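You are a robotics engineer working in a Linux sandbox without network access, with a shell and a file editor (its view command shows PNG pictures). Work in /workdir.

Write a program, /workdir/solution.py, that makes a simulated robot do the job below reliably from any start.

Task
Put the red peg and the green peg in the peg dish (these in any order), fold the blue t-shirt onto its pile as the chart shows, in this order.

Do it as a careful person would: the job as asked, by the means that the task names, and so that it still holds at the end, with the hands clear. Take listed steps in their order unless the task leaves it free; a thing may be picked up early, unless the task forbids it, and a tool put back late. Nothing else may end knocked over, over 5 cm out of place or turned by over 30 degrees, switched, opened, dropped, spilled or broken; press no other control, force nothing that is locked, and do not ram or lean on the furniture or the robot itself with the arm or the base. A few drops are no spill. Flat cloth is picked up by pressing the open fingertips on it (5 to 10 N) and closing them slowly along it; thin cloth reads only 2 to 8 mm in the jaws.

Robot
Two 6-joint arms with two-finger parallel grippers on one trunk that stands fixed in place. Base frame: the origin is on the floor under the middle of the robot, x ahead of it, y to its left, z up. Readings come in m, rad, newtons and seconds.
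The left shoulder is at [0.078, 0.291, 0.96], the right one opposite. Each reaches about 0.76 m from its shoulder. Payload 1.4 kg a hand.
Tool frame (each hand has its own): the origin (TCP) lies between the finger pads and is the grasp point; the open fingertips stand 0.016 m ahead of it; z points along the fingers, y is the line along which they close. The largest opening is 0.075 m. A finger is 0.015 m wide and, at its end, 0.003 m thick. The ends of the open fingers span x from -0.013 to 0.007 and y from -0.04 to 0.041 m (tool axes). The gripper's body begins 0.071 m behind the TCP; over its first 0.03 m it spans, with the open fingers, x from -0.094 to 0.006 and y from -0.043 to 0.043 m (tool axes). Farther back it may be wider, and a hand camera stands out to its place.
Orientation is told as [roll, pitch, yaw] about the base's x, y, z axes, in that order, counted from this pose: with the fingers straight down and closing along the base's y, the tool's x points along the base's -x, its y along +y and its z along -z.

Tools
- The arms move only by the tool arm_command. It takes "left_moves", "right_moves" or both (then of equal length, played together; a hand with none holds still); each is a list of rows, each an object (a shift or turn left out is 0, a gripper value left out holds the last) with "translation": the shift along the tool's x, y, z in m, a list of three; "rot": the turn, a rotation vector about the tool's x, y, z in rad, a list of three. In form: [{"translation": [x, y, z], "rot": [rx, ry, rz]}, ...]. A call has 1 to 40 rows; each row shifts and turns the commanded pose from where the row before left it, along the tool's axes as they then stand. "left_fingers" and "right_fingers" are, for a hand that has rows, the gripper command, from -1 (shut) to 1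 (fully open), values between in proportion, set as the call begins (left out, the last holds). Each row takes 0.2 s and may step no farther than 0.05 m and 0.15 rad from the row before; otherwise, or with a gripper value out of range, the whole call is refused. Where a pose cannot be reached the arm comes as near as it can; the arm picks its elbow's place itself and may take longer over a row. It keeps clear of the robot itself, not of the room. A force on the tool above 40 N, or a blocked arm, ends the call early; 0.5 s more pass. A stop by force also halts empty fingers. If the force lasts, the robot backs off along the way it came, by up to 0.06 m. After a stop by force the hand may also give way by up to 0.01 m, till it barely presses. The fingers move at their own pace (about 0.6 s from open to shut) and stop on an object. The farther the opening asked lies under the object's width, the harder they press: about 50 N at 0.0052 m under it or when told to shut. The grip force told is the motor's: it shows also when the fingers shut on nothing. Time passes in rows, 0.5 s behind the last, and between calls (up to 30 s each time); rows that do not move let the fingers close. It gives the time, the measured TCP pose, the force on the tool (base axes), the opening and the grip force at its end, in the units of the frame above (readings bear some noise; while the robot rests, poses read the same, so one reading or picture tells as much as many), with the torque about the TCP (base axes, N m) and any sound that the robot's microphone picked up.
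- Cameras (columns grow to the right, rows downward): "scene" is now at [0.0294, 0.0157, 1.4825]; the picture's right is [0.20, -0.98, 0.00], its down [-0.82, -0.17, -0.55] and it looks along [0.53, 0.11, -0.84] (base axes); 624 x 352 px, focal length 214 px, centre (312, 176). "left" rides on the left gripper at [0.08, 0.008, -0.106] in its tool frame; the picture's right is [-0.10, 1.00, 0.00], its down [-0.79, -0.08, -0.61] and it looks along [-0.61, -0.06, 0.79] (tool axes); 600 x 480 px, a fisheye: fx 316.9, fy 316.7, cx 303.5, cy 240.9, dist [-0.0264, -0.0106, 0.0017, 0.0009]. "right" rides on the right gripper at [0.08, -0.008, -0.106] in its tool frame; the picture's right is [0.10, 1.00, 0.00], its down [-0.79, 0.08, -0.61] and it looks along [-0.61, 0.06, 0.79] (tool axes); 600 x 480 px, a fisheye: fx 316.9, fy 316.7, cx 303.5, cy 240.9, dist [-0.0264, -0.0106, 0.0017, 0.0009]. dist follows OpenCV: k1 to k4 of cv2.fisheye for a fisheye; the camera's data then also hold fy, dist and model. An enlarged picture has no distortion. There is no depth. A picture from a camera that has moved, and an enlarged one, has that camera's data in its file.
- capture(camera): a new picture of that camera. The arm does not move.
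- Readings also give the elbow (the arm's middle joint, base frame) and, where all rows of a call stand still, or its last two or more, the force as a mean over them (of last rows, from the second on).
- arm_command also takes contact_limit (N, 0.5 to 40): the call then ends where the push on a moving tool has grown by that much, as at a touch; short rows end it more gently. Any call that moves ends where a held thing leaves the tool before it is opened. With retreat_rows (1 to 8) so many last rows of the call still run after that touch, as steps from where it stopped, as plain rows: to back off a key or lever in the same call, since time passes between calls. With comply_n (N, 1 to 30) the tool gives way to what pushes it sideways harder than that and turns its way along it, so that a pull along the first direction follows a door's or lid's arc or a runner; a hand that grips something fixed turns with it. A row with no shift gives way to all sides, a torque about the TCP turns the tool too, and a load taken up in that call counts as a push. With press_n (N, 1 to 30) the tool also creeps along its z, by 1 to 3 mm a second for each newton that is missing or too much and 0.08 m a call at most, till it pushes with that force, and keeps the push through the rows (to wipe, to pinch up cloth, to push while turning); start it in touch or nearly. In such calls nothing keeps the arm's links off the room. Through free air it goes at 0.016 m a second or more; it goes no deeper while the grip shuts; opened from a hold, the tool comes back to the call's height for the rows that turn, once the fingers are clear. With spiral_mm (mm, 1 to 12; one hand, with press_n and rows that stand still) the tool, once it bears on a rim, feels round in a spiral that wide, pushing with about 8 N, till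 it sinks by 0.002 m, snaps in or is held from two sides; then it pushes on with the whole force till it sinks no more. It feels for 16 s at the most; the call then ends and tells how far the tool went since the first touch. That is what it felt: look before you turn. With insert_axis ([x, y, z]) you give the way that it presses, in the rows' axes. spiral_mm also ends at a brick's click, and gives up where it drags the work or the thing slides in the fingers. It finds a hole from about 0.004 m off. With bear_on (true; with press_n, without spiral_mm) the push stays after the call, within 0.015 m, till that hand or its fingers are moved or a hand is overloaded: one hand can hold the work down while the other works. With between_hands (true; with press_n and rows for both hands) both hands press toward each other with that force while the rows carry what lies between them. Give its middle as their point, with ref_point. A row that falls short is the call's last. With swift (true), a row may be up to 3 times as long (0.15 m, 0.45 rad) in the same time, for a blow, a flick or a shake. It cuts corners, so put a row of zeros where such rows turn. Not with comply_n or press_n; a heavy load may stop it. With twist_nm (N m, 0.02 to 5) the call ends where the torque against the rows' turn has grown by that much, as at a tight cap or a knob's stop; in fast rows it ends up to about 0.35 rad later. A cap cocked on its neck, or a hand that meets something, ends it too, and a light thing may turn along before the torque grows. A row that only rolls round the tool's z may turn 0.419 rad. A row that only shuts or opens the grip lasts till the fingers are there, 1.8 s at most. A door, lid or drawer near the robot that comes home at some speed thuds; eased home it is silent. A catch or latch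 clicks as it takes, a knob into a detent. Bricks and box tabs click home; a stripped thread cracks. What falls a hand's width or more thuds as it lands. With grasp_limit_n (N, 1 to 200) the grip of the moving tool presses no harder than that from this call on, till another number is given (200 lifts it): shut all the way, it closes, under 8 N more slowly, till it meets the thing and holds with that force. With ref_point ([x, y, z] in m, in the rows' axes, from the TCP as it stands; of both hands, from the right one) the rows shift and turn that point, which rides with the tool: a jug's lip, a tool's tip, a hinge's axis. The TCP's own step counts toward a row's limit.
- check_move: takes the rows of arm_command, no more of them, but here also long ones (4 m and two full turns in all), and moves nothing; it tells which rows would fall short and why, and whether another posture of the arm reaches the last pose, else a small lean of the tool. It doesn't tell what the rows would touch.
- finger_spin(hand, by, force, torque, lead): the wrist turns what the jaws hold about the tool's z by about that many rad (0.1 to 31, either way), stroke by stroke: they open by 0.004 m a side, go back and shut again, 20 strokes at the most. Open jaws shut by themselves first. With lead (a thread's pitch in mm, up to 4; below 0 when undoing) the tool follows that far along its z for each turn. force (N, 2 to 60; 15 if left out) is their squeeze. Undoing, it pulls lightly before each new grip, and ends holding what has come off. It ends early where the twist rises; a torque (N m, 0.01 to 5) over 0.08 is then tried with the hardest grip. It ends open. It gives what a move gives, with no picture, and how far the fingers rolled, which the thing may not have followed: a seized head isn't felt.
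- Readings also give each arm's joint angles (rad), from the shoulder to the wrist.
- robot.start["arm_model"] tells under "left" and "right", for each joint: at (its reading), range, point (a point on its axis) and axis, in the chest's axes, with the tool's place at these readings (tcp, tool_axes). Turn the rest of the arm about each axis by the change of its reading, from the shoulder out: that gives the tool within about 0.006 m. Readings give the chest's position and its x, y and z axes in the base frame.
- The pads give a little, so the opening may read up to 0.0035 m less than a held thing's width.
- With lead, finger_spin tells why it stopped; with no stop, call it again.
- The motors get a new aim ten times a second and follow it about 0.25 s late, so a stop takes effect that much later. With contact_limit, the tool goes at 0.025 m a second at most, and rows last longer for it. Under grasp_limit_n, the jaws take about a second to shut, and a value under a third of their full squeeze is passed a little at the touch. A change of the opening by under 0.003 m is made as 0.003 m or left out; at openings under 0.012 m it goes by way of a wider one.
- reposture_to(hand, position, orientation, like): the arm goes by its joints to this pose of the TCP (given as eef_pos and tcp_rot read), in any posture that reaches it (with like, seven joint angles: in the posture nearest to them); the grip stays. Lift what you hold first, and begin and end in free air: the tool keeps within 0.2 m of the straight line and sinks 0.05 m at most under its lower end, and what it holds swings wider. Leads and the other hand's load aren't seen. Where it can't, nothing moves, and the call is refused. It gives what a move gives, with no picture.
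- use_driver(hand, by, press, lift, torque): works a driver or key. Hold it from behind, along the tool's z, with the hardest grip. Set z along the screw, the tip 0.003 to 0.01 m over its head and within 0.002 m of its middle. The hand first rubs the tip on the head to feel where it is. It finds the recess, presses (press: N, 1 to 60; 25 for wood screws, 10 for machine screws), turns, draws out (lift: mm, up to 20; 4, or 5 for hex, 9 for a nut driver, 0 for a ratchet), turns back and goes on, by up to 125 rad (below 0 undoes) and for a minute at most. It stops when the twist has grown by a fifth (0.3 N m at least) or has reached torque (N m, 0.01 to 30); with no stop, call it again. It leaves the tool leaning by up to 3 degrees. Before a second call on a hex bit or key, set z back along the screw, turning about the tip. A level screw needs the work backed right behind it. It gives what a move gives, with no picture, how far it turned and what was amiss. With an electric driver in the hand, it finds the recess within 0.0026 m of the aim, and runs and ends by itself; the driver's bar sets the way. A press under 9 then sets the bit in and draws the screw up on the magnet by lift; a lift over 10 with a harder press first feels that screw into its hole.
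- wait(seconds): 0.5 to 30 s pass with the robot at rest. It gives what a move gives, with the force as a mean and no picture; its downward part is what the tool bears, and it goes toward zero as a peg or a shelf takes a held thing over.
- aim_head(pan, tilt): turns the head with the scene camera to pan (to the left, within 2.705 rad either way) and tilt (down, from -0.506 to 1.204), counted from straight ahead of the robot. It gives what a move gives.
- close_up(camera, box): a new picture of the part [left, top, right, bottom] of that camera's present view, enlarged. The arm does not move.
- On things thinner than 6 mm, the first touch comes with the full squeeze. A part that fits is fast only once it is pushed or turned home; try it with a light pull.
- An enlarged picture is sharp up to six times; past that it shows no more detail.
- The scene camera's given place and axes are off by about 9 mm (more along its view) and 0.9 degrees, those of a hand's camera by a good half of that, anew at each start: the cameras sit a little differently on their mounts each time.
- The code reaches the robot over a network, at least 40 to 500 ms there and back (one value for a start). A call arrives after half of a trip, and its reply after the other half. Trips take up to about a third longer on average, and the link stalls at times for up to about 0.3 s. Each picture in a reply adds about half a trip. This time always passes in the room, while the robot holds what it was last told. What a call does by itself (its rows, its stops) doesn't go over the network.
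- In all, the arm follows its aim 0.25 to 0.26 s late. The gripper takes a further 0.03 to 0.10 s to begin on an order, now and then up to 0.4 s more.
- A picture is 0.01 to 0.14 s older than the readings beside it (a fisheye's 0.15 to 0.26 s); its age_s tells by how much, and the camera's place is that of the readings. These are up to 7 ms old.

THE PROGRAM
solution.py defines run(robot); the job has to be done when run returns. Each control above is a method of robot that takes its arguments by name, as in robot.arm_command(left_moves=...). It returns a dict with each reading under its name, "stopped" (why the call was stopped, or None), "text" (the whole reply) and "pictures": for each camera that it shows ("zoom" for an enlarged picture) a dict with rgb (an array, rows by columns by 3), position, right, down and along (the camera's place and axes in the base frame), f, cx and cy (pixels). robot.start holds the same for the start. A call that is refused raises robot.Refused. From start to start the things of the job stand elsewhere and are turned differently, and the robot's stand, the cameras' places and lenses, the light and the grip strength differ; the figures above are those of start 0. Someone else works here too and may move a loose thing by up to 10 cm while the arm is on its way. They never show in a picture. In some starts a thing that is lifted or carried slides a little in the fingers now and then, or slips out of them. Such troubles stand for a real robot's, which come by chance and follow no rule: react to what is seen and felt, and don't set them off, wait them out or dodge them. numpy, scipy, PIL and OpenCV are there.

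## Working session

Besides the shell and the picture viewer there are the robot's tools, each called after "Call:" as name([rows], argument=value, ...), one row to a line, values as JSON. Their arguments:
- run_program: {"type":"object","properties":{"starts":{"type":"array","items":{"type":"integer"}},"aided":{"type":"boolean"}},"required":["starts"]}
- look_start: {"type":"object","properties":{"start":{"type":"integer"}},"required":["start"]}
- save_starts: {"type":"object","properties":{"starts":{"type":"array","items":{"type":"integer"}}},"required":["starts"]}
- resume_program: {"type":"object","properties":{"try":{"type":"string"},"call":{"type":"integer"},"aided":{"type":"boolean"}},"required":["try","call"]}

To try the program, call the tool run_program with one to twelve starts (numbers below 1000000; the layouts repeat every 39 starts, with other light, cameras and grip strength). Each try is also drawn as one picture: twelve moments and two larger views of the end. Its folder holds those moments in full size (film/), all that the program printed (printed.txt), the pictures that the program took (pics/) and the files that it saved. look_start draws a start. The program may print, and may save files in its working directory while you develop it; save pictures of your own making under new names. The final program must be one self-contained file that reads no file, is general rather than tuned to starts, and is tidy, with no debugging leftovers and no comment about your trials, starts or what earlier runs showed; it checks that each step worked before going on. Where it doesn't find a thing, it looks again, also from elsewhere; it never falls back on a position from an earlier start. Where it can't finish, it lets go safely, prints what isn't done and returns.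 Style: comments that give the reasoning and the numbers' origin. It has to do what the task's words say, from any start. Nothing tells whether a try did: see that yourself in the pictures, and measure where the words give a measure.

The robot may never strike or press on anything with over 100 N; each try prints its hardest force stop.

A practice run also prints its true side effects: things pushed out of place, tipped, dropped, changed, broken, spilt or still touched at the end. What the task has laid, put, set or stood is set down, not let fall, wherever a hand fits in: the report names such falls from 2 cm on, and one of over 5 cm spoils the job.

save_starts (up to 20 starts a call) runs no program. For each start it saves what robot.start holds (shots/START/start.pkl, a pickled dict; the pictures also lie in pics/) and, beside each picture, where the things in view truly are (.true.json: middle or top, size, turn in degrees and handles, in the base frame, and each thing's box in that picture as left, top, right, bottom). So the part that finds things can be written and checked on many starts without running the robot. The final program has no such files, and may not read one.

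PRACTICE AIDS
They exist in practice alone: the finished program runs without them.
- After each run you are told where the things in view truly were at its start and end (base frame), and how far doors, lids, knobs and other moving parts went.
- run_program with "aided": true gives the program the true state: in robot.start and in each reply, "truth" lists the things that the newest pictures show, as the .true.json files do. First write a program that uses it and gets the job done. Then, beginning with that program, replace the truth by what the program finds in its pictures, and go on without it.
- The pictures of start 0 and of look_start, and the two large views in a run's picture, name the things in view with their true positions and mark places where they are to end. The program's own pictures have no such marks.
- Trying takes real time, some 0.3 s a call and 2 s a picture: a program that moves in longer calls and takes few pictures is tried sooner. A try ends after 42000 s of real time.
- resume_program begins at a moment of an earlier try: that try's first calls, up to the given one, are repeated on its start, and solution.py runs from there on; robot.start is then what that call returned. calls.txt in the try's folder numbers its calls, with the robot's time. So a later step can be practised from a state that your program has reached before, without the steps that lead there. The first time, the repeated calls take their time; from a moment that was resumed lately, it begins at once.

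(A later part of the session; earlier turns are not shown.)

View /workdir/view/a.png

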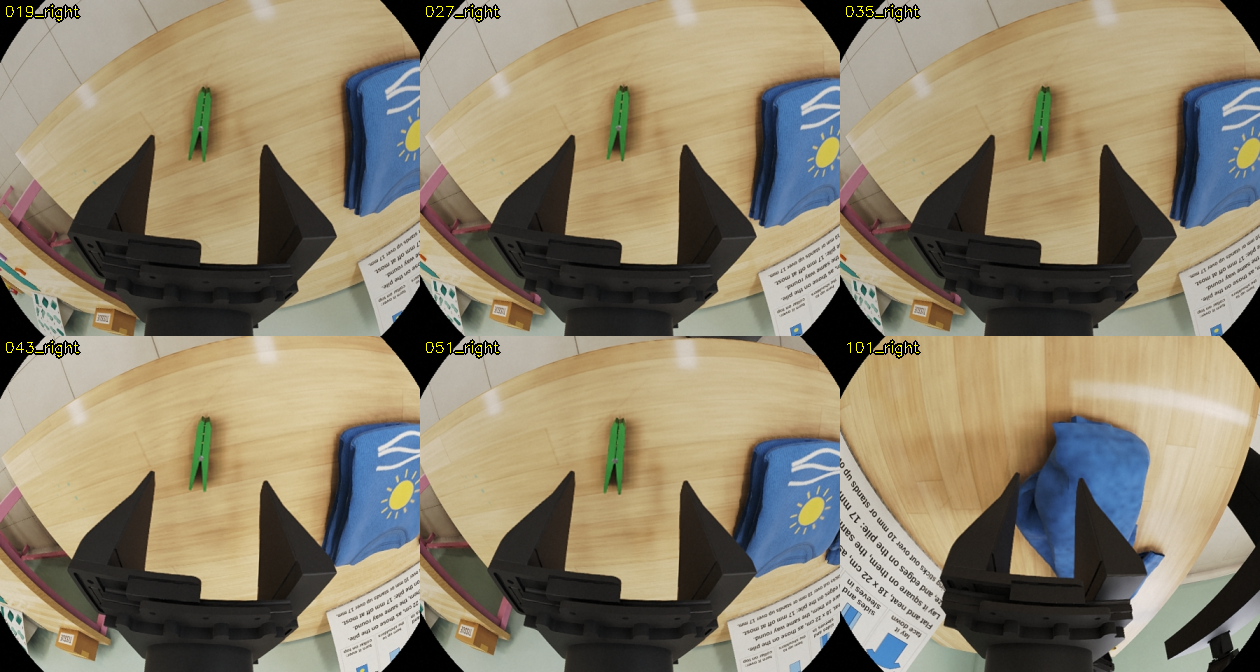

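```bash
cd /workdir; wc -l p/*.py; cat p/a_head.py p/b_kin.py p/c_plan.py
```

```text
   61 p/a_head.py
  101 p/b_kin.py
  191 p/c_plan.py
  230 p/d_see.py
  191 p/e_arms.py
  149 p/f_pegs.py
  213 p/f_push.py
  152 p/g_cloth.py
  254 p/h_spread.py
  156 p/i_fold.py
   24 p/j_run.py
 1722 total
"""Put two pegs in their dish, then fold a crumpled t-shirt onto its pile."""
import contextlib
import itertools

import cv2
import numpy as np
from scipy import ndimage
from scipy.spatial.transform import Rotation

TABLE = 0.74                       # height of the table top, m
UP = np.array([0.0, 0.0, 1.0])
HANDS = ('left', 'right')
LEFT, RIGHT = 0, 1


class Trouble(Exception):
    """A step that cannot be done."""


class Slip(Trouble):
    """A step that went wrong, and is worth another try."""


class Blocked(Slip):
    """A pose that the arms did not get to."""


def length(v):
    return np.sqrt(np.einsum('...i,...i', v, v))


def unit(v):
    return v / (length(v)[..., None] + 1e-12)


def heading(angle):
    return np.stack([np.cos(angle), np.sin(angle)], -1)


def bearing(v):
    return np.arctan2(v[..., 1], v[..., 0])


def across(v):
    """The level vector v turned a quarter to the left."""
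    return np.stack([-v[..., 1], v[..., 0]], -1)


def beyond(values):
    return np.maximum(values, 0)


def wrap(angle, period=2 * np.pi):
    return (angle + period / 2) % period - period / 2


def at_height(xy, z):
    xy = np.asarray(xy)[..., :2]
    return np.concatenate([xy, np.broadcast_to(z, xy.shape[:-1])[..., None]], -1)


# ---------------------------------------------------------------- kinematics
# The lengths and ranges are those of robot.start["arm_model"], in closed form: a waist,
# three parallel pitch joints, a sideways lean and a roll whose axis misses the fingers.
# All places of a hand in this program are those of its tip, the middle between the fingertips.
SIDE = np.array([1.0, -1.0])
WAIST = np.array([[0.06, 0.3, 0.96], [0.06, -0.3, 0.96]])
SHOULDER, UPPER_ARM, FOREARM, WRIST, ELBOW_ZERO = 0.02, 0.264, 0.2523, 0.0739, 0.2401
TIP = 0.016                                                    # fingertips ahead of the TCP
WRIST_TO_TIP = np.array([0.044, 0.0, 0.1664 + TIP])
# The ranges less 0.06 rad for corrections; the elbow also stays 0.3 rad short of straight.
JOINT_MIN = np.array([-2.52, -1.47, ELBOW_ZERO + 0.3, -1.47, 0.1, -2.0])
JOINT_MAX = np.array([2.95, 2.0, 2.99, 1.47, 3.04, 2.0])
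STIFFNESS = np.array([80.0, 80.0, 80.0, 10.0, 10.0, 10.0])    # N m/rad, torque over lag
DOWN = np.diag([-1.0, 1.0, -1.0])                              # tool axes at roll = pitch = yaw = 0
FULL_OPENING = 0.075
# Balls that cover an arm: a place, the radius toward the room (below zero if it does not count
# there), and the radius by which the robot keeps its arms apart, as check_move tells it.
# First fingers, body, wrist and hand camera, as x, y, z in tool axes.
TOOL_BALLS = np.array(
    [[0, 0, 0, 0.014, 0.022], [-0.008, 0, -0.025, 0.025, 0.031], [-0.025, 0, -0.05, 0.035, 0.018]]
    + [[x, side * y, z, *radii] for side in SIDE for x, y, z, *radii in (
        [-0.078, 0.028, -0.085, 0.022, 0.014], [-0.044, 0.028, -0.085, 0.022, 0.018],
        [-0.01, 0.028, -0.085, 0.022, 0.006], [-0.114, 0.075, -0.073, -0.03, 0.0])]
    + [[-0.044, 0, -0.125, 0.034, 0.03], [-0.044, 0, -0.166, 0.038, 0.036],
       [0.08, 0, -0.106, 0.018, 0.014], [0.035, 0, -0.12, 0.018, 0.007]]) - [0, 0, TIP, 0, 0]
# Then the wrist's motor and the forearm, along and across their links.
WRIST_BALLS = np.array([[-0.023, -0.083, -0.03, 0.026], [0.027, -0.076, -0.03, 0.027]])
FOREARM_BALLS = np.array([[0, 0, 0.04, 0.052], [0.063, 0, 0.04, 0.042], [0.126, 0, 0.04, 0.025],
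                          [0.189, 0, 0.04, 0.023], [0.252, 0, 0.04, 0.049], [0.041, -0.063, -0.03, 0.069]])
RADII, ARM_RADII = np.vstack([balls[:, -2:] for balls in (TOOL_BALLS, WRIST_BALLS, FOREARM_BALLS)]).T


def forward(hand, q):
    """Tip, tool axes and ball centres for joint angles; hand may be an array of hands."""
    side = SIDE[hand][..., None]
    waist, shoulder, elbow, pitch, lean, roll = np.moveaxis(q, -1, 0)[..., None]
    out = at_height(heading(-(side * waist)[..., 0]), 0.0)

    def link(angle):
        return np.sin(angle) * out + np.cos(angle) * UP

    pitch, lean, roll = shoulder + elbow + pitch, side * (lean - np.pi / 2), -side * roll
    first = WAIST[hand] + SHOULDER * out + UPPER_ARM * link(shoulder)
    forearm = [link(shoulder + elbow - ELBOW_ZERO + turn) for turn in (0, np.pi / 2)]
    ahead, aside, back = link(pitch), at_height(across(out), 0.0), link(pitch + np.pi / 2)
    z = np.cos(lean) * ahead + np.sin(lean) * aside
    y = np.cos(lean) * aside - np.sin(lean) * ahead
    axes = np.stack([np.cos(roll) * back + np.sin(roll) * y,
                     np.cos(roll) * y - np.sin(roll) * back, z], -1)
    wrist = first + FOREARM * forearm[0] + WRIST * ahead
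    tip = wrist + axes @ WRIST_TO_TIP
    balls = np.concatenate([tip[..., None, :] + TOOL_BALLS[:, :3] @ np.swapaxes(axes, -1, -2),
                            wrist[..., None, :] + WRIST_BALLS[:, :2] @ np.stack([z, back], -2),
                            first[..., None, :] + FOREARM_BALLS[:, :2] @ np.stack(forearm, -2)], -2)
    return tip, axes, balls


def inverse(hand, tip, axes):
    """Joint angles for tool poses; a pose beyond reach gives a straight elbow."""
    side, wrist = SIDE[hand], tip - axes @ WRIST_TO_TIP - WAIST[hand]
    azimuth, x, z = bearing(wrist), axes[..., 0], axes[..., 2]
    out = at_height(heading(azimuth), 0.0)
    pitch = wrap(np.arctan2(np.sum(z * out, -1), z[..., 2]) - 2.0) + 2.0
    lean = np.arcsin(np.clip(np.sum(z * np.cross(UP, out), -1), -1, 1))
    back = np.cos(pitch)[..., None] * out - np.sin(pitch)[..., None] * UP
    roll = np.arctan2(np.sum(x * np.cross(z, back), -1), np.sum(x * back, -1))
    far = length(wrist[..., :2]) - SHOULDER - WRIST * np.sin(pitch)
    high = wrist[..., 2] - WRIST * np.cos(pitch)
    bend = np.arccos(np.clip((far ** 2 + high ** 2 - UPPER_ARM ** 2 - FOREARM ** 2)
                             / (2 * UPPER_ARM * FOREARM), -1, 1))
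    shoulder = np.arctan2(far, high) - np.arctan2(FOREARM * np.sin(bend),
                                                  UPPER_ARM + FOREARM * np.cos(bend))
    elbow = bend + ELBOW_ZERO
    return np.stack([-side * azimuth, shoulder, elbow, pitch - shoulder - elbow,
                     np.pi / 2 + side * lean, -side * roll], -1)


def tool_axes(yaw, tilt):
    """Fingers down, closing across the direction yaw, their tips tilted toward it."""
    yaw, tilt = np.broadcast_arrays(yaw, tilt)
    toward = at_height(heading(yaw), 0.0)
    y = np.cross(UP, toward)
    z = np.sin(tilt)[..., None] * toward - np.cos(tilt)[..., None] * UP
    return np.stack([np.cross(y, z), y, z], -1)


def turned(axes, angle):
    return Rotation.from_rotvec(angle * UP).as_matrix() @ axes


def leaned(axes, lean):
    """Tool axes turned so that the wrist moves toward a level vector, by its length in rad."""
    return Rotation.from_rotvec(at_height(across(lean), 0.0)).as_matrix() @ axes


def pressing(hand, q, force):
    """The joint command that makes the soft arm at q push straight down with that force."""
    probes = forward(hand, q + 1e-4 * np.vstack([np.zeros(6), np.eye(6)]))[0][:, 2]
    return q - force * (probes[1:] - probes[0]) / 1e-4 / STIFFNESS


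# ---------------------------------------------------------------- maps and motion planning
CELL = 0.002                                     # side of a map cell, m
MAP_ORIGIN, MAP_SHAPE = np.array([-0.1, -0.9]), (550, 900)     # rows along x, columns along y
MAP_POINTS = MAP_ORIGIN + CELL * np.stack(np.indices(MAP_SHAPE), -1)
# The trunk's shoulder plate, with the 0.017 m that the robot itself keeps from it.
PLATE = np.array([[-0.3, -0.427, 0.853], [0.174, 0.427, 0.912]])
MARGIN = 0.012                                   # covers the arms' lag and reading errors
BOTH = np.array([LEFT, RIGHT])


def sample(field, xy):
    cells = np.moveaxis((np.asarray(xy)[..., :2] - MAP_ORIGIN) / CELL, -1, 0)
    flat = ndimage.map_coordinates(field, cells.reshape(2, -1), float, order=1, mode='nearest')
    return flat.reshape(cells.shape[1:])


def distance_to(mask):
    """Distance of each map cell from a region, below zero inside it."""
    outside, inside = (cv2.distanceTransform(m.astype(np.uint8), cv2.DIST_L2, 5)
                       for m in (mask == 0, mask != 0))
    return np.clip((outside - inside) * CELL, -1, 1)


def box_distance(excess):
    return length(np.maximum(excess, 0)) + np.minimum(excess.max(-1), 0)


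class Room:
    """What the arms keep clear of: table, trunk, and named blocks that stand on the table."""

    def __init__(self):
        self.blocks = {}
        self.touched = None               # the block that is being worked on, and is not avoided
        self.wider = np.zeros(2)          # further distance to keep from the room, and between the arms

    def put(self, name, mask, top):
        self.blocks[name] = (distance_to(mask), top)

    @contextlib.contextmanager
    def touching(self, name):
        self.touched = name
        try:
            yield
        finally:
            self.touched = None

    def clearance(self, balls):
        """Free space round each ball; the two finger balls may touch the table."""
        free = box_distance(np.abs(balls - PLATE.mean(0)) - np.ptp(PLATE, axis=0) / 2)
        free[..., 2:] = np.minimum(free[..., 2:], balls[..., 2:, 2] - TABLE)
        for name, (field, top) in self.blocks.items():
            if name != self.touched:
                free = np.minimum(free, box_distance(np.stack([sample(field, balls), balls[..., 2] - top], -1)))
        return free - RADII


def arm_gaps(a, b):
    """Free space between each ball of one arm and each of the other."""
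    square = (np.sum(a * a, -1)[..., :, None] + np.sum(b * b, -1)[..., None, :]
              - 2 * a @ np.swapaxes(b, -1, -2))
    return np.sqrt(np.maximum(square, 0)) - ARM_RADII[:, None] - ARM_RADII


def refine(room, path, fixed, points, axes, pull, twist):
    """Bend a joint path (steps, hands, joints) toward wanted tips and axes (Gauss-Newton).

    pull and twist weigh the points and axes; what is marked fixed stays. The weights put
    joint ranges and clearance first, then the points, the axes and smoothness. Returns the
    path and its worst fault in metres: a point missed, or a ball far inside the margin.
    """
    steps = len(path)
    loose = np.repeat(~fixed.ravel(), 6)
    change = np.diff(np.eye(steps), axis=0)
    smooth = np.kron(0.03 ** 2 * change.T @ change, np.diag([1, 1, 1, 0.4, 0.4, 0.3] * 2))
    probes = 1e-4 * np.vstack([np.zeros(12), np.eye(12)]).reshape(13, 1, 2, 6)

    def errors(q, wider=room.wider):
        tip, now, balls = forward(BOTH, q)
        gaps = arm_gaps(balls[..., 0, :, :], balls[..., 1, :, :]) - wider[1]
        free = np.minimum(room.clearance(balls) - wider[0], np.stack([gaps.min(-1), gaps.min(-2)], -2))
        turn = (now - axes) * twist[..., None, None]
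        return np.concatenate([pull[..., None] * (tip - points), 2 * np.minimum(free - MARGIN, 0),
                               turn[..., 1], turn[..., 2],
                               2 * (q - np.clip(q, JOINT_MIN, JOINT_MAX))], -1)

    def cost(q):
        return np.sum(errors(q) ** 2) + q.ravel() @ smooth @ q.ravel()

    worst, damping = cost(path), 1e-3
    for _ in range(30):
        error = errors(path + probes).reshape(13, steps, -1)
        slope = np.moveaxis(error[1:] - error[0], 0, 1) / 1e-4
        normal = smooth.copy()
        for k, block in enumerate(slope @ np.swapaxes(slope, 1, 2)):
            normal[12 * k:12 * k + 12, 12 * k:12 * k + 12] += block
        descent = -(slope @ error[0][..., None]).ravel() - smooth @ path.ravel()
        normal, before = normal[np.ix_(loose, loose)], worst
        for _ in range(7):
            trial = path.copy()
            trial.reshape(-1)[loose] += np.linalg.solve(normal + damping * np.eye(len(normal)),
                                                        descent[loose])
            if (value := cost(trial)) < worst:
                path, worst, damping = trial, value, damping / 4
                break
            damping = damping * 6 + 1e-5
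        if before - worst < 0.003 * before:
            break
    path = np.where(fixed[..., None], path, np.clip(path, JOINT_MIN - 0.02, JOINT_MAX + 0.02))
    error = errors(path, (0, 0))
    fault = np.maximum(length(error[..., :3]) * (pull >= 1), -error[..., 3:3 + len(RADII)].min(-1) / 2)
    return path, np.max(fault * ~fixed)


def plan_transit(room, start, goals, height=TABLE + 0.115):
    """A path to joint goals {hand: q} that climbs steeply and crosses above the heap."""
    end = np.array([goals.get(hand, start[hand]) for hand in BOTH])
    share = 0.5 - 0.5 * np.cos(np.linspace(0, np.pi, 14))
    path = start + share[:, None, None] * (end - start)
    points, axes, _ = forward(BOTH, path)
    ramps = [points[k, :, 2] + 3 * length((points - points[k])[..., :2]) for k in (0, -1)]
    points[..., 2] = np.maximum(points[..., 2], np.minimum(height, np.minimum(*ramps)))
    fixed = np.tile([hand not in goals for hand in BOTH], (len(path), 1))
    fixed[[0, -1]] = True
    weights = np.ones(fixed.shape)
    return refine(room, path, fixed, points, axes, 0.2 * weights, 0.01 * weights)


def plan_carry(room, start, tracks, turns=None, twist=0.012):
    """A path on which tips follow {hand: points} and keep their axes, or take on {hand: axes}."""
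    steps = 1 + len(next(iter(tracks.values())))
    path = np.tile(start, (steps, 1, 1))
    points, axes, _ = forward(BOTH, path)
    fixed = np.ones((steps, 2), bool)
    for hand, track in tracks.items():
        points[1:, hand], fixed[1:, hand] = track, False
    for hand, end in (turns or {}).items():
        if end.ndim == 2:
            turn = Rotation.from_matrix(end @ axes[0, hand].T).as_rotvec()
            end = Rotation.from_rotvec(np.linspace(0 * turn, turn, steps)[1:]).as_matrix() @ axes[0, hand]
        axes[1:, hand] = end
    weights = np.ones(fixed.shape)
    # The search ends in the nearest hollow, so it begins at the wanted poses, or else at the start.
    wanted = np.clip(np.unwrap(inverse(BOTH, points, axes), axis=0), JOINT_MIN, JOINT_MAX)
    best = refine(room, np.where(fixed[..., None], path, wanted), fixed, points, axes, weights, twist * weights)
    if best[1] > MARGIN / 2:
        best = min(best, refine(room, path, fixed, points, axes, weights, twist * weights), key=lambda plan: plan[1])
    return best


def grips(room, hand, point, closing, slack, max_tilt, later=None):
    """Poses with both fingertips level at a point, best first: their costs and joints.

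    closing is the wanted direction of the jaws' travel, and slack how far it may be off;
    max_tilt is passed only where nothing else reaches.
    later is a place that the hand should also reach with that grip, and its turn on the way.
    """
    off, flip, tilt = (a.ravel() for a in np.meshgrid(
        np.linspace(-1, 1, 15), (-0.5 * np.pi, 0.5 * np.pi), np.linspace(-1, 1, 19) * (max_tilt + 0.225)))
    axes = tool_axes(closing + off * slack + flip, tilt)
    tip = point + 0.007 * np.abs(np.sin(tilt))[:, None] * UP
    q = inverse(hand, np.stack([tip, tip + 0.04 * UP]), axes)
    spare = np.minimum(q - JOINT_MIN, JOINT_MAX - q).min((0, 2))
    free = room.clearance(forward(hand, q[0])[2]).min(-1)
    cost = (0.5 * off ** 2 + 4 * tilt ** 2 + 25 * beyond(np.abs(tilt) - max_tilt) + 0.05 * q[0, :, 5] ** 2
            + 2 * beyond(0.15 - spare) + 30 * beyond(2 * MARGIN - free) + 100 * beyond(MARGIN - free))
    if later is not None:
        then = inverse(hand, later[0], turned(axes, later[1]))
        cost += 15 * length(forward(hand, then)[0] - later[0]) + 3 * beyond(np.abs(then[:, 5]) - JOINT_MAX[5])
    order = [k for k in np.argsort(cost) if spare[k] > 0 and free[k] > MARGIN / 2]
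    return cost[order], q[0, order]


def shifted(hand, q, by):
    """The joints for the pose of q moved by a vector."""
    tip, axes, _ = forward(hand, q)
    return inverse(hand, tip + by, axes)


def best_pair(options, rises, wider):
    """Of each hand's grips the cheapest two that keep the arms apart, also when lifted by their rises."""
    if not all(len(cost) for cost, _ in options):
        return None
    costs, poses = zip(*([a[::len(a) // 130 + 1] for a in option] for option in options))
    balls = [forward(hand, np.stack([q, shifted(hand, q, rises[hand] * UP)], 1))[2].astype(np.float32)
             for hand, q in enumerate(poses)]
    gap = np.array([arm_gaps(left, balls[RIGHT]).min((1, 2, 3)) for left in balls[LEFT]]) - wider
    cost = costs[LEFT][:, None] + costs[RIGHT] + 15 * beyond(0.035 - gap) + 100 * beyond(MARGIN - gap)
    i, j = np.unravel_index(np.argmin(np.where(gap > 0, cost, np.inf)), cost.shape)
    return (poses[LEFT][i], poses[RIGHT][j]) if gap[i, j] > 0 else None
```

```bash
cd /workdir; cat p/d_see.py p/e_arms.py
```

```text
# ---------------------------------------------------------------- seeing
class View:
    """One picture: its geometry, and the colour classes of its pixels."""

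    def __init__(self, picture):
        self.rgb = np.asarray(picture['rgb'])
        self.position = np.array(picture['position'], float)
        self.axes = np.array([picture[k] for k in ('right', 'down', 'along')], float)
        self.focal = np.array([picture['f'], picture.get('fy', picture['f'])])
        self.centre = np.array([picture['cx'], picture['cy']])
        self.fisheye = picture['dist'] if picture.get('model') == 'fisheye' else None
        # Logarithms of colour ratios do not change with shade; the 6 calms dark pixels.
        red, green, blue = np.moveaxis(
            np.log(cv2.GaussianBlur(self.rgb.astype(np.float32), (0, 0), 0.7) + 6), -1, 0)
        r, b = red - green, blue - green
        self.warmth, self.light = r - b, np.maximum(np.maximum(red, green), blue)
        self.vivid = np.abs(r)
        # Wood reads r = 0 to 0.2 and b = -0.1 to -0.4; each limit is about half way to a thing.
        lit = self.light > np.log(30)
        self.red = lit & (r + 0.5 * b > 0.25) & (r > 0.35)
        self.green = lit & (r < -0.12) & (b < -0.2) & (r + b < -0.5)
        self.yellow = lit & (b < -0.9) & (np.abs(r - 0.1) < 0.3)
        self.blue = lit & (b - r > 0.42) & (b > 0.08)
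        # The printed sun is paler than the dish, but has blue all round it.
        within_blue = ndimage.binary_fill_holes(ndimage.binary_dilation(self.blue, iterations=2))
        self.sun = within_blue & (b < -0.55) & (np.abs(r - 0.1) < 0.3)

    def _radius(self, angle):
        if self.fisheye is None:
            return np.tan(np.minimum(angle, 1.5))
        return angle * np.polyval(np.r_[self.fisheye[::-1], 1], angle ** 2)

    def pixels(self, points):
        local = (points - self.position) @ self.axes.T
        off_axis = length(local[..., :2]) + 1e-9
        scale = self._radius(np.arctan2(off_axis, local[..., 2])) / off_axis
        return self.centre + self.focal * local[..., :2] * scale[..., None]

    def rays(self, pixels):
        offset = (np.asarray(pixels, float) - self.centre) / self.focal
        table = np.linspace(0, 1.4, 400)
        angle = np.interp(length(offset), self._radius(table), table)
        return at_height(unit(offset) * np.sin(angle)[..., None], np.cos(angle)) @ self.axes

    def cast(self, pixels, z):
        """Where the pixels' rays meet the level z."""
        rays = self.rays(pixels)
        return (self.position + rays * (z - self.position[2]) / np.minimum(rays[..., 2:], -0.02))[..., :2]

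    def on_level(self, z, *images, points=MAP_POINTS):
        """Pixel images laid out as maps, as if all they show lay at the level z."""
        where = np.clip(self.pixels(at_height(points, z)), -9, 9999).astype(np.float32)
        maps = [cv2.remap(image.astype(np.float32), where, None, cv2.INTER_LINEAR) for image in images]
        return [m > 0.5 if image.dtype == bool else m for m, image in zip(maps, images)]


def disc(radius):
    return cv2.getStructuringElement(cv2.MORPH_ELLIPSE, (2 * round(radius / CELL) + 1,) * 2)


def grown(mask, by):
    """A map region grown by some metres, or shrunk if they are below zero."""
    return (cv2.dilate if by > 0 else cv2.erode)(mask.astype(np.uint8), disc(abs(by))) > 0


def area(mask):
    return np.count_nonzero(mask) * CELL ** 2


def parts(mask, least):
    """The connected parts of a map region that cover at least some square metres, largest first."""
    _, labels, facts, _ = cv2.connectedComponentsWithStats(mask.astype(np.uint8))
    sizes = facts[1:, cv2.CC_STAT_AREA] * CELL ** 2
    return [labels == k + 1 for k in np.argsort(-sizes) if sizes[k] >= least]


def outline(mask):
    """The outer border of a region's largest part, anticlockwise, in metres."""
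    borders = cv2.findContours(mask.astype(np.uint8), cv2.RETR_EXTERNAL, cv2.CHAIN_APPROX_NONE)[0]
    return MAP_ORIGIN + CELL * max(borders, key=cv2.contourArea)[:, 0, ::-1]


def polygon(corners):
    cells = np.round(16 * (np.asarray(corners) - MAP_ORIGIN) / CELL).astype(np.int32)
    return cv2.fillPoly(np.zeros(MAP_SHAPE, np.uint8), [cells[:, ::-1]], 1, shift=4) > 0


def hull(mask):
    return polygon(cv2.convexHull(MAP_POINTS[mask].astype(np.float32))[:, 0])


def rectangle(mask):
    """Middle, size (short, long) and direction of the long side of the least box round a region."""
    middle, size, degrees = cv2.minAreaRect(MAP_POINTS[mask].astype(np.float32))
    return np.array(middle), np.sort(size), np.radians(degrees + 90 * (size[0] < size[1]))


def box_of(mask, up):
    """Middle, direction, width and length of a boxy region that lies within 0.35 rad of a direction.

    The outermost 2 % at each side do not count, so that a small tip does not move the box.
    """
    ups = heading(bearing(up) + np.linspace(-0.35, 0.35, 71))
    axes = np.stack([across(ups), ups], 1)
    low, high = np.percentile(axes @ MAP_POINTS[mask].T, [2, 98], axis=-1)
    best = np.argmin(ndimage.uniform_filter1d(np.prod(high - low, -1), 7))
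    return (low + high)[best] / 2 @ axes[best], ups[best], *(high - low)[best] / 0.96


def straight_side(mask, outward):
    """A point on the longest straight piece of a region's border that faces about outward,
    that piece's own normal, and its length."""
    border = outline(mask)
    normals = -across(unit(np.roll(border, -5, 0) - np.roll(border, 5, 0)))
    border = border[(normals @ outward > 0.85) & ((border - MAP_POINTS[mask].mean(0)) @ outward > 0)]
    if len(border) < 10:
        return MAP_POINTS[mask].mean(0), outward, 0.0
    reach = heading(bearing(outward) + np.linspace(-0.3, 0.3, 41)) @ border.T
    on_line = (np.abs(reach[:, ::3, None] - reach[:, None]) < 0.004).reshape(-1, len(border))
    points = border[on_line[np.argmax(on_line.sum(1))]]
    normal = np.linalg.eigh(np.cov(points.T))[1][:, 0]
    normal *= np.sign(normal @ outward)
    return points.mean(0) + CELL / 2 * normal, normal, len(points) * CELL


def along_border(corners, step):
    """Points at even steps on the lines through some corners."""
    way = np.r_[0, np.cumsum(length(np.diff(corners, axis=0)))]
    return np.stack([np.interp(np.arange(0, way[-1], step), way, a) for a in np.transpose(corners)], -1)


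def fit_shape(mask, shape, middle, angle, span, swing):
    """Shift and turn points, from a guessed pose, till they lie on a region's border.

    Returns their root mean square distance from it, and the pose. No point counts for more
    than 0.02 m, so that a part may be hidden or touch something else.
    """
    field = np.minimum(np.abs(distance_to(mask)), 0.02) ** 2
    for span, step, swing, turns in ((span, 0.012, swing, 21), (0.014, 0.002, swing / 8, 11)):
        steps = np.arange(-span, span + 1e-6, step)
        middles = middle + np.stack(np.meshgrid(steps, steps), -1).reshape(-1, 2)
        angles = angle + np.linspace(-swing, swing, turns)
        misfit = np.array([sample(field, middles[:, None] + shape @ [way, across(way)]).mean(1)
                           for way in heading(angles)])
        i, j = np.unravel_index(np.argmin(misfit), misfit.shape)
        middle, angle = middles[j], angles[i]
    return np.sqrt(misfit.min()), middle, angle


def cloth_map(view, z=TABLE):
    """Map of the blue cloth, with its print: all that is less warm than wood between blue."""
    blue, warmth, light = view.on_level(z, view.blue, view.warmth, view.light)
    blue = grown(grown(blue, -0.002), 0.002)
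    closed = grown(grown(blue, 0.016), -0.016)
    ring = grown(closed, 0.03) & ~closed & (light > np.log(90))
    if not ring.any():
        return blue
    pale = (warmth < np.median(warmth[ring]) - 0.2) & (light > np.log(90))
    return ndimage.binary_fill_holes(blue | closed & pale)


def find_front(view, things):
    """Map of how far each cell lies behind the table's front edge.

    The edge is the longest straight step from dim to bright that has all things behind it.
    If none shows, the table reaches under the trunk.
    """
    light = cv2.GaussianBlur(view.on_level(TABLE, view.light)[0], (0, 0), 2)
    seen = ~grown((light < np.log(85)) | things, 0.014) & (length(MAP_POINTS - [0.3, 0]) < 0.65)
    slope = np.stack(np.gradient(light), -1)
    seen &= length(slope) > 0.008
    points, slope, held = MAP_POINTS[seen], unit(slope[seen]), MAP_POINTS[things][::20]
    best = (0.3 * 0.004 / CELL ** 2, heading(0.0), 0.1)      # an edge shows for 0.3 m at least
    for inward in heading(np.radians(np.arange(-70, 70, 0.5))):
        along = slope @ inward
        votes, steps = np.histogram(points @ inward, 200, (-0.2, 0.6),
                                    weights=np.sign(along) * (np.abs(along) > 0.95))
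        votes = np.convolve(votes, [0.25, 0.5, 0.25], 'same') * (steps[1:] < np.min(held @ inward) + 0.02)
        if votes.max() > best[0]:
            best = (votes.max(), inward, steps[np.argmax(votes) + 1])
    return MAP_POINTS @ best[1] - best[2]


def find_chart(view, things, depth):
    """Map of the chart, which stands on the table and is less warm in colour than the wood."""
    warmth, light = (cv2.medianBlur(m, 5) for m in view.on_level(TABLE, view.warmth, view.light))
    ring = grown(things, 0.05) & ~grown(things, 0.025) & (depth > 0.02) & (light > np.log(90))
    pale = ((warmth < np.median(warmth[ring]) - 0.12) & (light > np.median(light[ring]) - 0.3)
            & (np.abs(depth - 0.47) < 0.27) & ~grown(things, 0.01) & (length(MAP_POINTS) < 1.0))
    writing = np.abs(cv2.Laplacian(light, cv2.CV_32F))
    found = parts(grown(grown(pale, 0.008), -0.028), 0.004)
    if not found:
        return np.zeros(MAP_SHAPE, bool)
    return hull(grown(max(found, key=lambda part: writing[part].sum()), 0.022))


def find_cloths(view):
    """Maps of the broad blue things within reach, from left to right."""
    blue = cloth_map(view) & (length(MAP_POINTS - [0.1, 0]) < 0.85)
    cores = parts(grown(blue, -0.024), 0.0005)
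    found = [grown(core, 0.04) & blue for core in cores if length(MAP_POINTS[core].mean(0)) < 0.85]
    return sorted(found, key=lambda part: -MAP_POINTS[part][:, 1].mean())


def find_prints(view, z):
    """The suns of face-up shirts: where each is, and the direction from the waves under it to it."""
    yellow, blue, light = view.on_level(z, view.sun, view.blue, view.light)
    white = ~blue & ~yellow & (light > np.log(110)) & grown(cloth_map(view, z), -0.006)
    prints = []
    for part in parts(grown(yellow, -0.004), 0.0002):
        sun = MAP_POINTS[part].mean(0)
        waves = MAP_POINTS[white & (np.abs(length(MAP_POINTS - sun) - 0.07) < 0.022)]
        if len(waves) > 30:
            prints.append((sun, bearing(sun - waves.mean(0))))
    return prints


def dish_map(view, z):
    """Map of the yellow dish as if it lay at the level z; empty if it does not show."""
    yellow = grown(grown(view.on_level(z, view.yellow)[0], 0.006), -0.006)
    found = parts(yellow & (length(MAP_POINTS) < 1.0), 0.006)
    return hull(found[0]) if found else np.zeros(MAP_SHAPE, bool)


def find_dish(view):
    """Map of the yellow dish at the height of its rim, or None."""
    dish = dish_map(view, TABLE + 0.025)
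    return dish if dish.any() else None


# ---------------------------------------------------------------- the robot
# Each joint trails its command by LAG_BIAS +- LAG_FRICTION (rad), by the way it last turned.
LAG_BIAS = np.array([0.0, 0.003, -0.005, 0.004, -0.001, 0.0])
LAG_FRICTION = np.array([0.004, 0.012, 0.011, 0.008, 0.006, 0.006])
PARK = np.array([inverse(hand, np.array([0.162, 0.473 * SIDE[hand], 1.024]),
                         tool_axes(1.05 * SIDE[hand], 0.2)) for hand in BOTH])


class Body:
    """Arms and cameras: plays joint paths as rows, and takes pictures."""

    def __init__(self, robot):
        self.robot, self.reading, self.room = robot, robot.start, Room()
        self.aim = self.joints()              # what the arms were last told
        self.refusal = ''                     # the reply to the last rows, if the robot cut them short
        self.mounts = ([], [])                # measured errors of the hand cameras' places
        self.offsets = ([np.zeros(2)], [np.zeros(2)])   # where a hand found things, less where the head did
        self.pinched = [DOWN, DOWN]           # tool axes in which the held cloth lies untwisted
        for hand in BOTH:
            self._correct_mount(hand, View(robot.start['pictures'][HANDS[hand]]))

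    def pose(self, hand):
        axes = Rotation.from_euler('xyz', self.reading[HANDS[hand] + '_tcp_rot']).as_matrix() @ DOWN
        return self.reading[HANDS[hand] + '_eef_pos'] + TIP * axes[:, 2], axes

    def joints(self):
        return np.array([inverse(hand, *self.pose(hand)) for hand in BOTH])

    def tip(self, hand):
        return self.pose(hand)[0]

    def offset(self, hand):
        """Where this hand finds things, less where the head sees them."""
        return np.median(self.offsets[hand][-5:], 0)

    def opening(self, hand):
        return self.reading[HANDS[hand] + '_gripper_width']

    def force(self, hand):
        return np.array(self.reading[HANDS[hand] + '_contact_force'])

    def _send(self, path, hands, opening, **options):
        call = {}
        for hand in hands:
            tip, axes, _ = forward(hand, np.vstack([self.aim[hand], path[:, hand]]))
            back = np.swapaxes(axes[:-1], 1, 2)
            shifts = (back @ np.diff(tip - TIP * axes[..., 2], axis=0)[..., None])[..., 0]
            turns = Rotation.from_matrix(back @ axes[1:]).as_rotvec()
            call[HANDS[hand] + '_moves'] = [{'translation': shift, 'rot': turn} for shift, turn
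                                            in zip(shifts.tolist(), turns.tolist())]
            if opening is not None:
                call[HANDS[hand] + '_fingers'] = float(2 * opening / FULL_OPENING - 1)
        self.reading = self.robot.arm_command(**call, **options)
        # After a stop the robot counts on from where the arms are.
        self.refusal = self.reading['text'] if 'hand out of reach' in self.reading['text'] else ''
        done = not (self.reading['stopped'] or self.refusal)
        self.aim[hands] = (path[-1] if done else self.joints())[hands]
        for hand in hands if self.refusal else []:
            self._settle(hand)
        return done

    def _settle(self, hand):
        """Make the present pose the commanded one, which is unknown after rows that fell short."""
        self.aim[hand], name = self.joints()[hand], HANDS[hand]
        with contextlib.suppress(self.robot.Refused):
            self.reading = self.robot.reposture_to(hand=name, position=self.reading[name + '_eef_pos'],
                                                   orientation=self.reading[name + '_tcp_rot'])

    def play(self, path, hands, speed=0.24, opening=None, **options):
        """Follow a joint path from where the arms are, at one speed or one for each of its legs.

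        False if a stop ended it.
        """
        hands, path = list(hands), np.array(path)
        path[1:] += LAG_BIAS + LAG_FRICTION * np.tanh(np.diff(path, axis=0) / 0.008)
        path[0] = self.aim
        knots = np.arange(len(path))
        fine = np.linspace(0, knots[-1], 8 * knots[-1] + 1)

        def along(where):
            return np.apply_along_axis(lambda q: np.interp(where, knots, q), 0, path)

        tip, axes, _ = forward(np.array(hands), along(fine)[:, hands])
        # A row lasts 0.2 s, and may shift 0.05 m and turn 0.15 rad, or three times that if swift.
        swift = np.max(speed) > 0.245
        shift = length(np.diff(tip - TIP * axes[..., 2], axis=0))
        shift /= 0.2 * np.repeat(speed * np.ones(knots[-1]), 8)[:, None]
        turn = length(np.diff(axes, axis=0).reshape(len(fine) - 1, -1, 9)) / np.sqrt(2)
        rows = np.r_[0, np.cumsum(np.maximum(shift, turn / (0.3 if swift else 0.14)).max(1) + 1e-6)]
        path = along(np.interp(np.linspace(0, rows[-1], int(rows[-1]) + 2)[1:], rows, fine))
        if swift:
            options['swift'] = True
        return all(self._send(path[k:k + 40], hands, opening, **options)
                   for k in range(0, len(path), 40))

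    def fingers(self, hands, opening, **options):
        """Open or shut the jaws. Rows that creep by a hair take less time than one that stands still."""
        self._send(self.aim + 0.0004 * np.array([1, -1, 0])[:, None, None], list(hands), opening, **options)

    def lead(self, tracks, twist=0.1, turns=None, **options):
        """Lead the tips through {hand: points}; twist tells how firmly they keep their axes."""
        path, fault = plan_carry(self.room, self.joints(), tracks, turns, twist)
        note('lead fault', fault)  #dev
        while not self.play(path, tracks, **options) and self.refusal and self._keep_wider():
            passed = np.argmin(sum(length(track - self.tip(hand)) for hand, track in tracks.items()))
            rest = {hand: track[min(passed + 1, len(track) - 1):] for hand, track in tracks.items()}
            path, options = plan_carry(self.room, self.joints(), rest)[0], {'speed': 0.15}
        self.room.wider[:] = 0

    def _keep_wider(self):
        """After a stop, keep farther from the other arm if that was in the way, else from the room."""
        self.room.wider[int('other arm' in self.refusal)] += 1.5 * MARGIN
        return self.room.wider.sum() < 4 * MARGIN

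    def press(self, targets, force, opening=None):
        """Bring the tips down to {hand: point} and push on what is there with about that force.

        The soft arm is commanded past the point; where the surface proves to be lower than
        reckoned, the force falls short and the push is renewed from where the hand has got to.
        """
        tracks = {hand: point + np.outer([0.025, 0.012, 0], UP) for hand, point in targets.items()}
        path, fault = plan_carry(self.room, self.joints(), tracks, twist=0.1)
        note('press fault', fault)  #dev
        hands, speed = list(targets), [0.2, 0.1, 0.04, 0.05]        # a faster touch is a knock
        for _ in range(3):
            pushed = [pressing(hand, path[-1, hand], force) for hand in BOTH]
            self.play([*path, pushed], hands, speed, opening)
            hands = [hand for hand in hands if not 0.75 * force < self.force(hand)[2] < force + 6]
            if not hands:
                break
            path, speed = self.joints()[None], 0.05

    def transit(self, goals, speed=0.45, **options):
        """Go to joint goals {hand: q} through free air; after a stop, by a wider way."""
        while True:
            path, fault = plan_transit(self.room, self.joints(), goals)
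            note('transit fault', fault)  #dev
            done = fault < 2 * MARGIN and self.play(path, goals, speed, **options)
            if done or not self._keep_wider():
                break
        self.room.wider[:] = 0
        if not done:
            raise Blocked('there is no free way for the arms')

    def park(self, hands=BOTH, **options):
        """Take the hands out of the scene camera's view."""
        away = {hand: PARK[hand] for hand in hands if np.abs(self.aim[hand] - PARK[hand]).max() > 0.1}
        if away:
            self.transit(away, **options)

    def scene(self, region=None):
        """A picture from the head, enlarged to some points on the table if they are given."""
        if region is None:
            self.wide = View(self.robot.capture(camera='scene')['pictures']['scene'])
            return self.wide
        pixels, size = self.wide.pixels(at_height(region, TABLE)), self.wide.rgb.shape[1::-1]
        box = np.clip([pixels.min(0), pixels.max(0)], 0, size).astype(int)
        return View(self.robot.close_up(camera='scene', box=box.ravel().tolist())['pictures']['zoom'])

    def hand_view(self, hand):
        """A picture from a hand, in which places compare well with that hand's readings."""
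        picture = self.robot.capture(camera=HANDS[hand])['pictures'][HANDS[hand]]
        return self._correct_mount(hand, View(picture))

    def _correct_mount(self, hand, view):
        """Shift the camera so that it sees the two fingertips where they are."""
        tip, axes = self.pose(hand)
        dark = (view.light < np.log(75)) & ~view.blue
        labels = cv2.connectedComponents(cv2.medianBlur(dark.astype(np.uint8), 5))[1]
        column, row = view.pixels(tip - 0.096 * axes[:, 2]).astype(int)
        gripper = dark & (labels == np.bincount(labels[row - 30:row, column - 40:column + 40].ravel(),
                                                dark[row - 30:row, column - 40:column + 40].ravel()).argmax())
        view.hidden = cv2.dilate((gripper | (view.light < np.log(16))).astype(np.uint8), np.ones((9, 9))) > 0
        half = self.opening(hand) / 2 + 0.0015
        tips = tip + np.array([[0.005, -half, 0], [0.005, half, 0]]) @ axes.T
        expected, seen = view.pixels(tips), []
        for column, row in expected.astype(int):
            rows, columns = np.nonzero(gripper[row - 45:row + 40, column - 35:column + 35])
            if len(rows) and 0 < rows.min() and np.count_nonzero(rows < rows.min() + 8) < 90:
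                seen.append([column - 35 + columns[rows < rows.min() + 3].mean(), row - 45 + rows.min()])
        if half > 0.018 and len(seen) == 2 and length(np.diff(seen - expected, axis=0)[0]) < 16:
            rays = view.rays(seen)
            off_ray = np.eye(3) - rays[:, :, None] * rays[:, None, :]
            self.mounts[hand].append(axes.T @ np.linalg.solve(
                off_ray.sum(0) + 0.02 * np.eye(3), np.einsum('kij,kj', off_ray, tips - view.position)))
            note('mount', hand, self.mounts[hand][-1] * 1000)  #dev
        if self.mounts[hand]:
            view.position += axes @ np.median(self.mounts[hand], 0)
        return view
```

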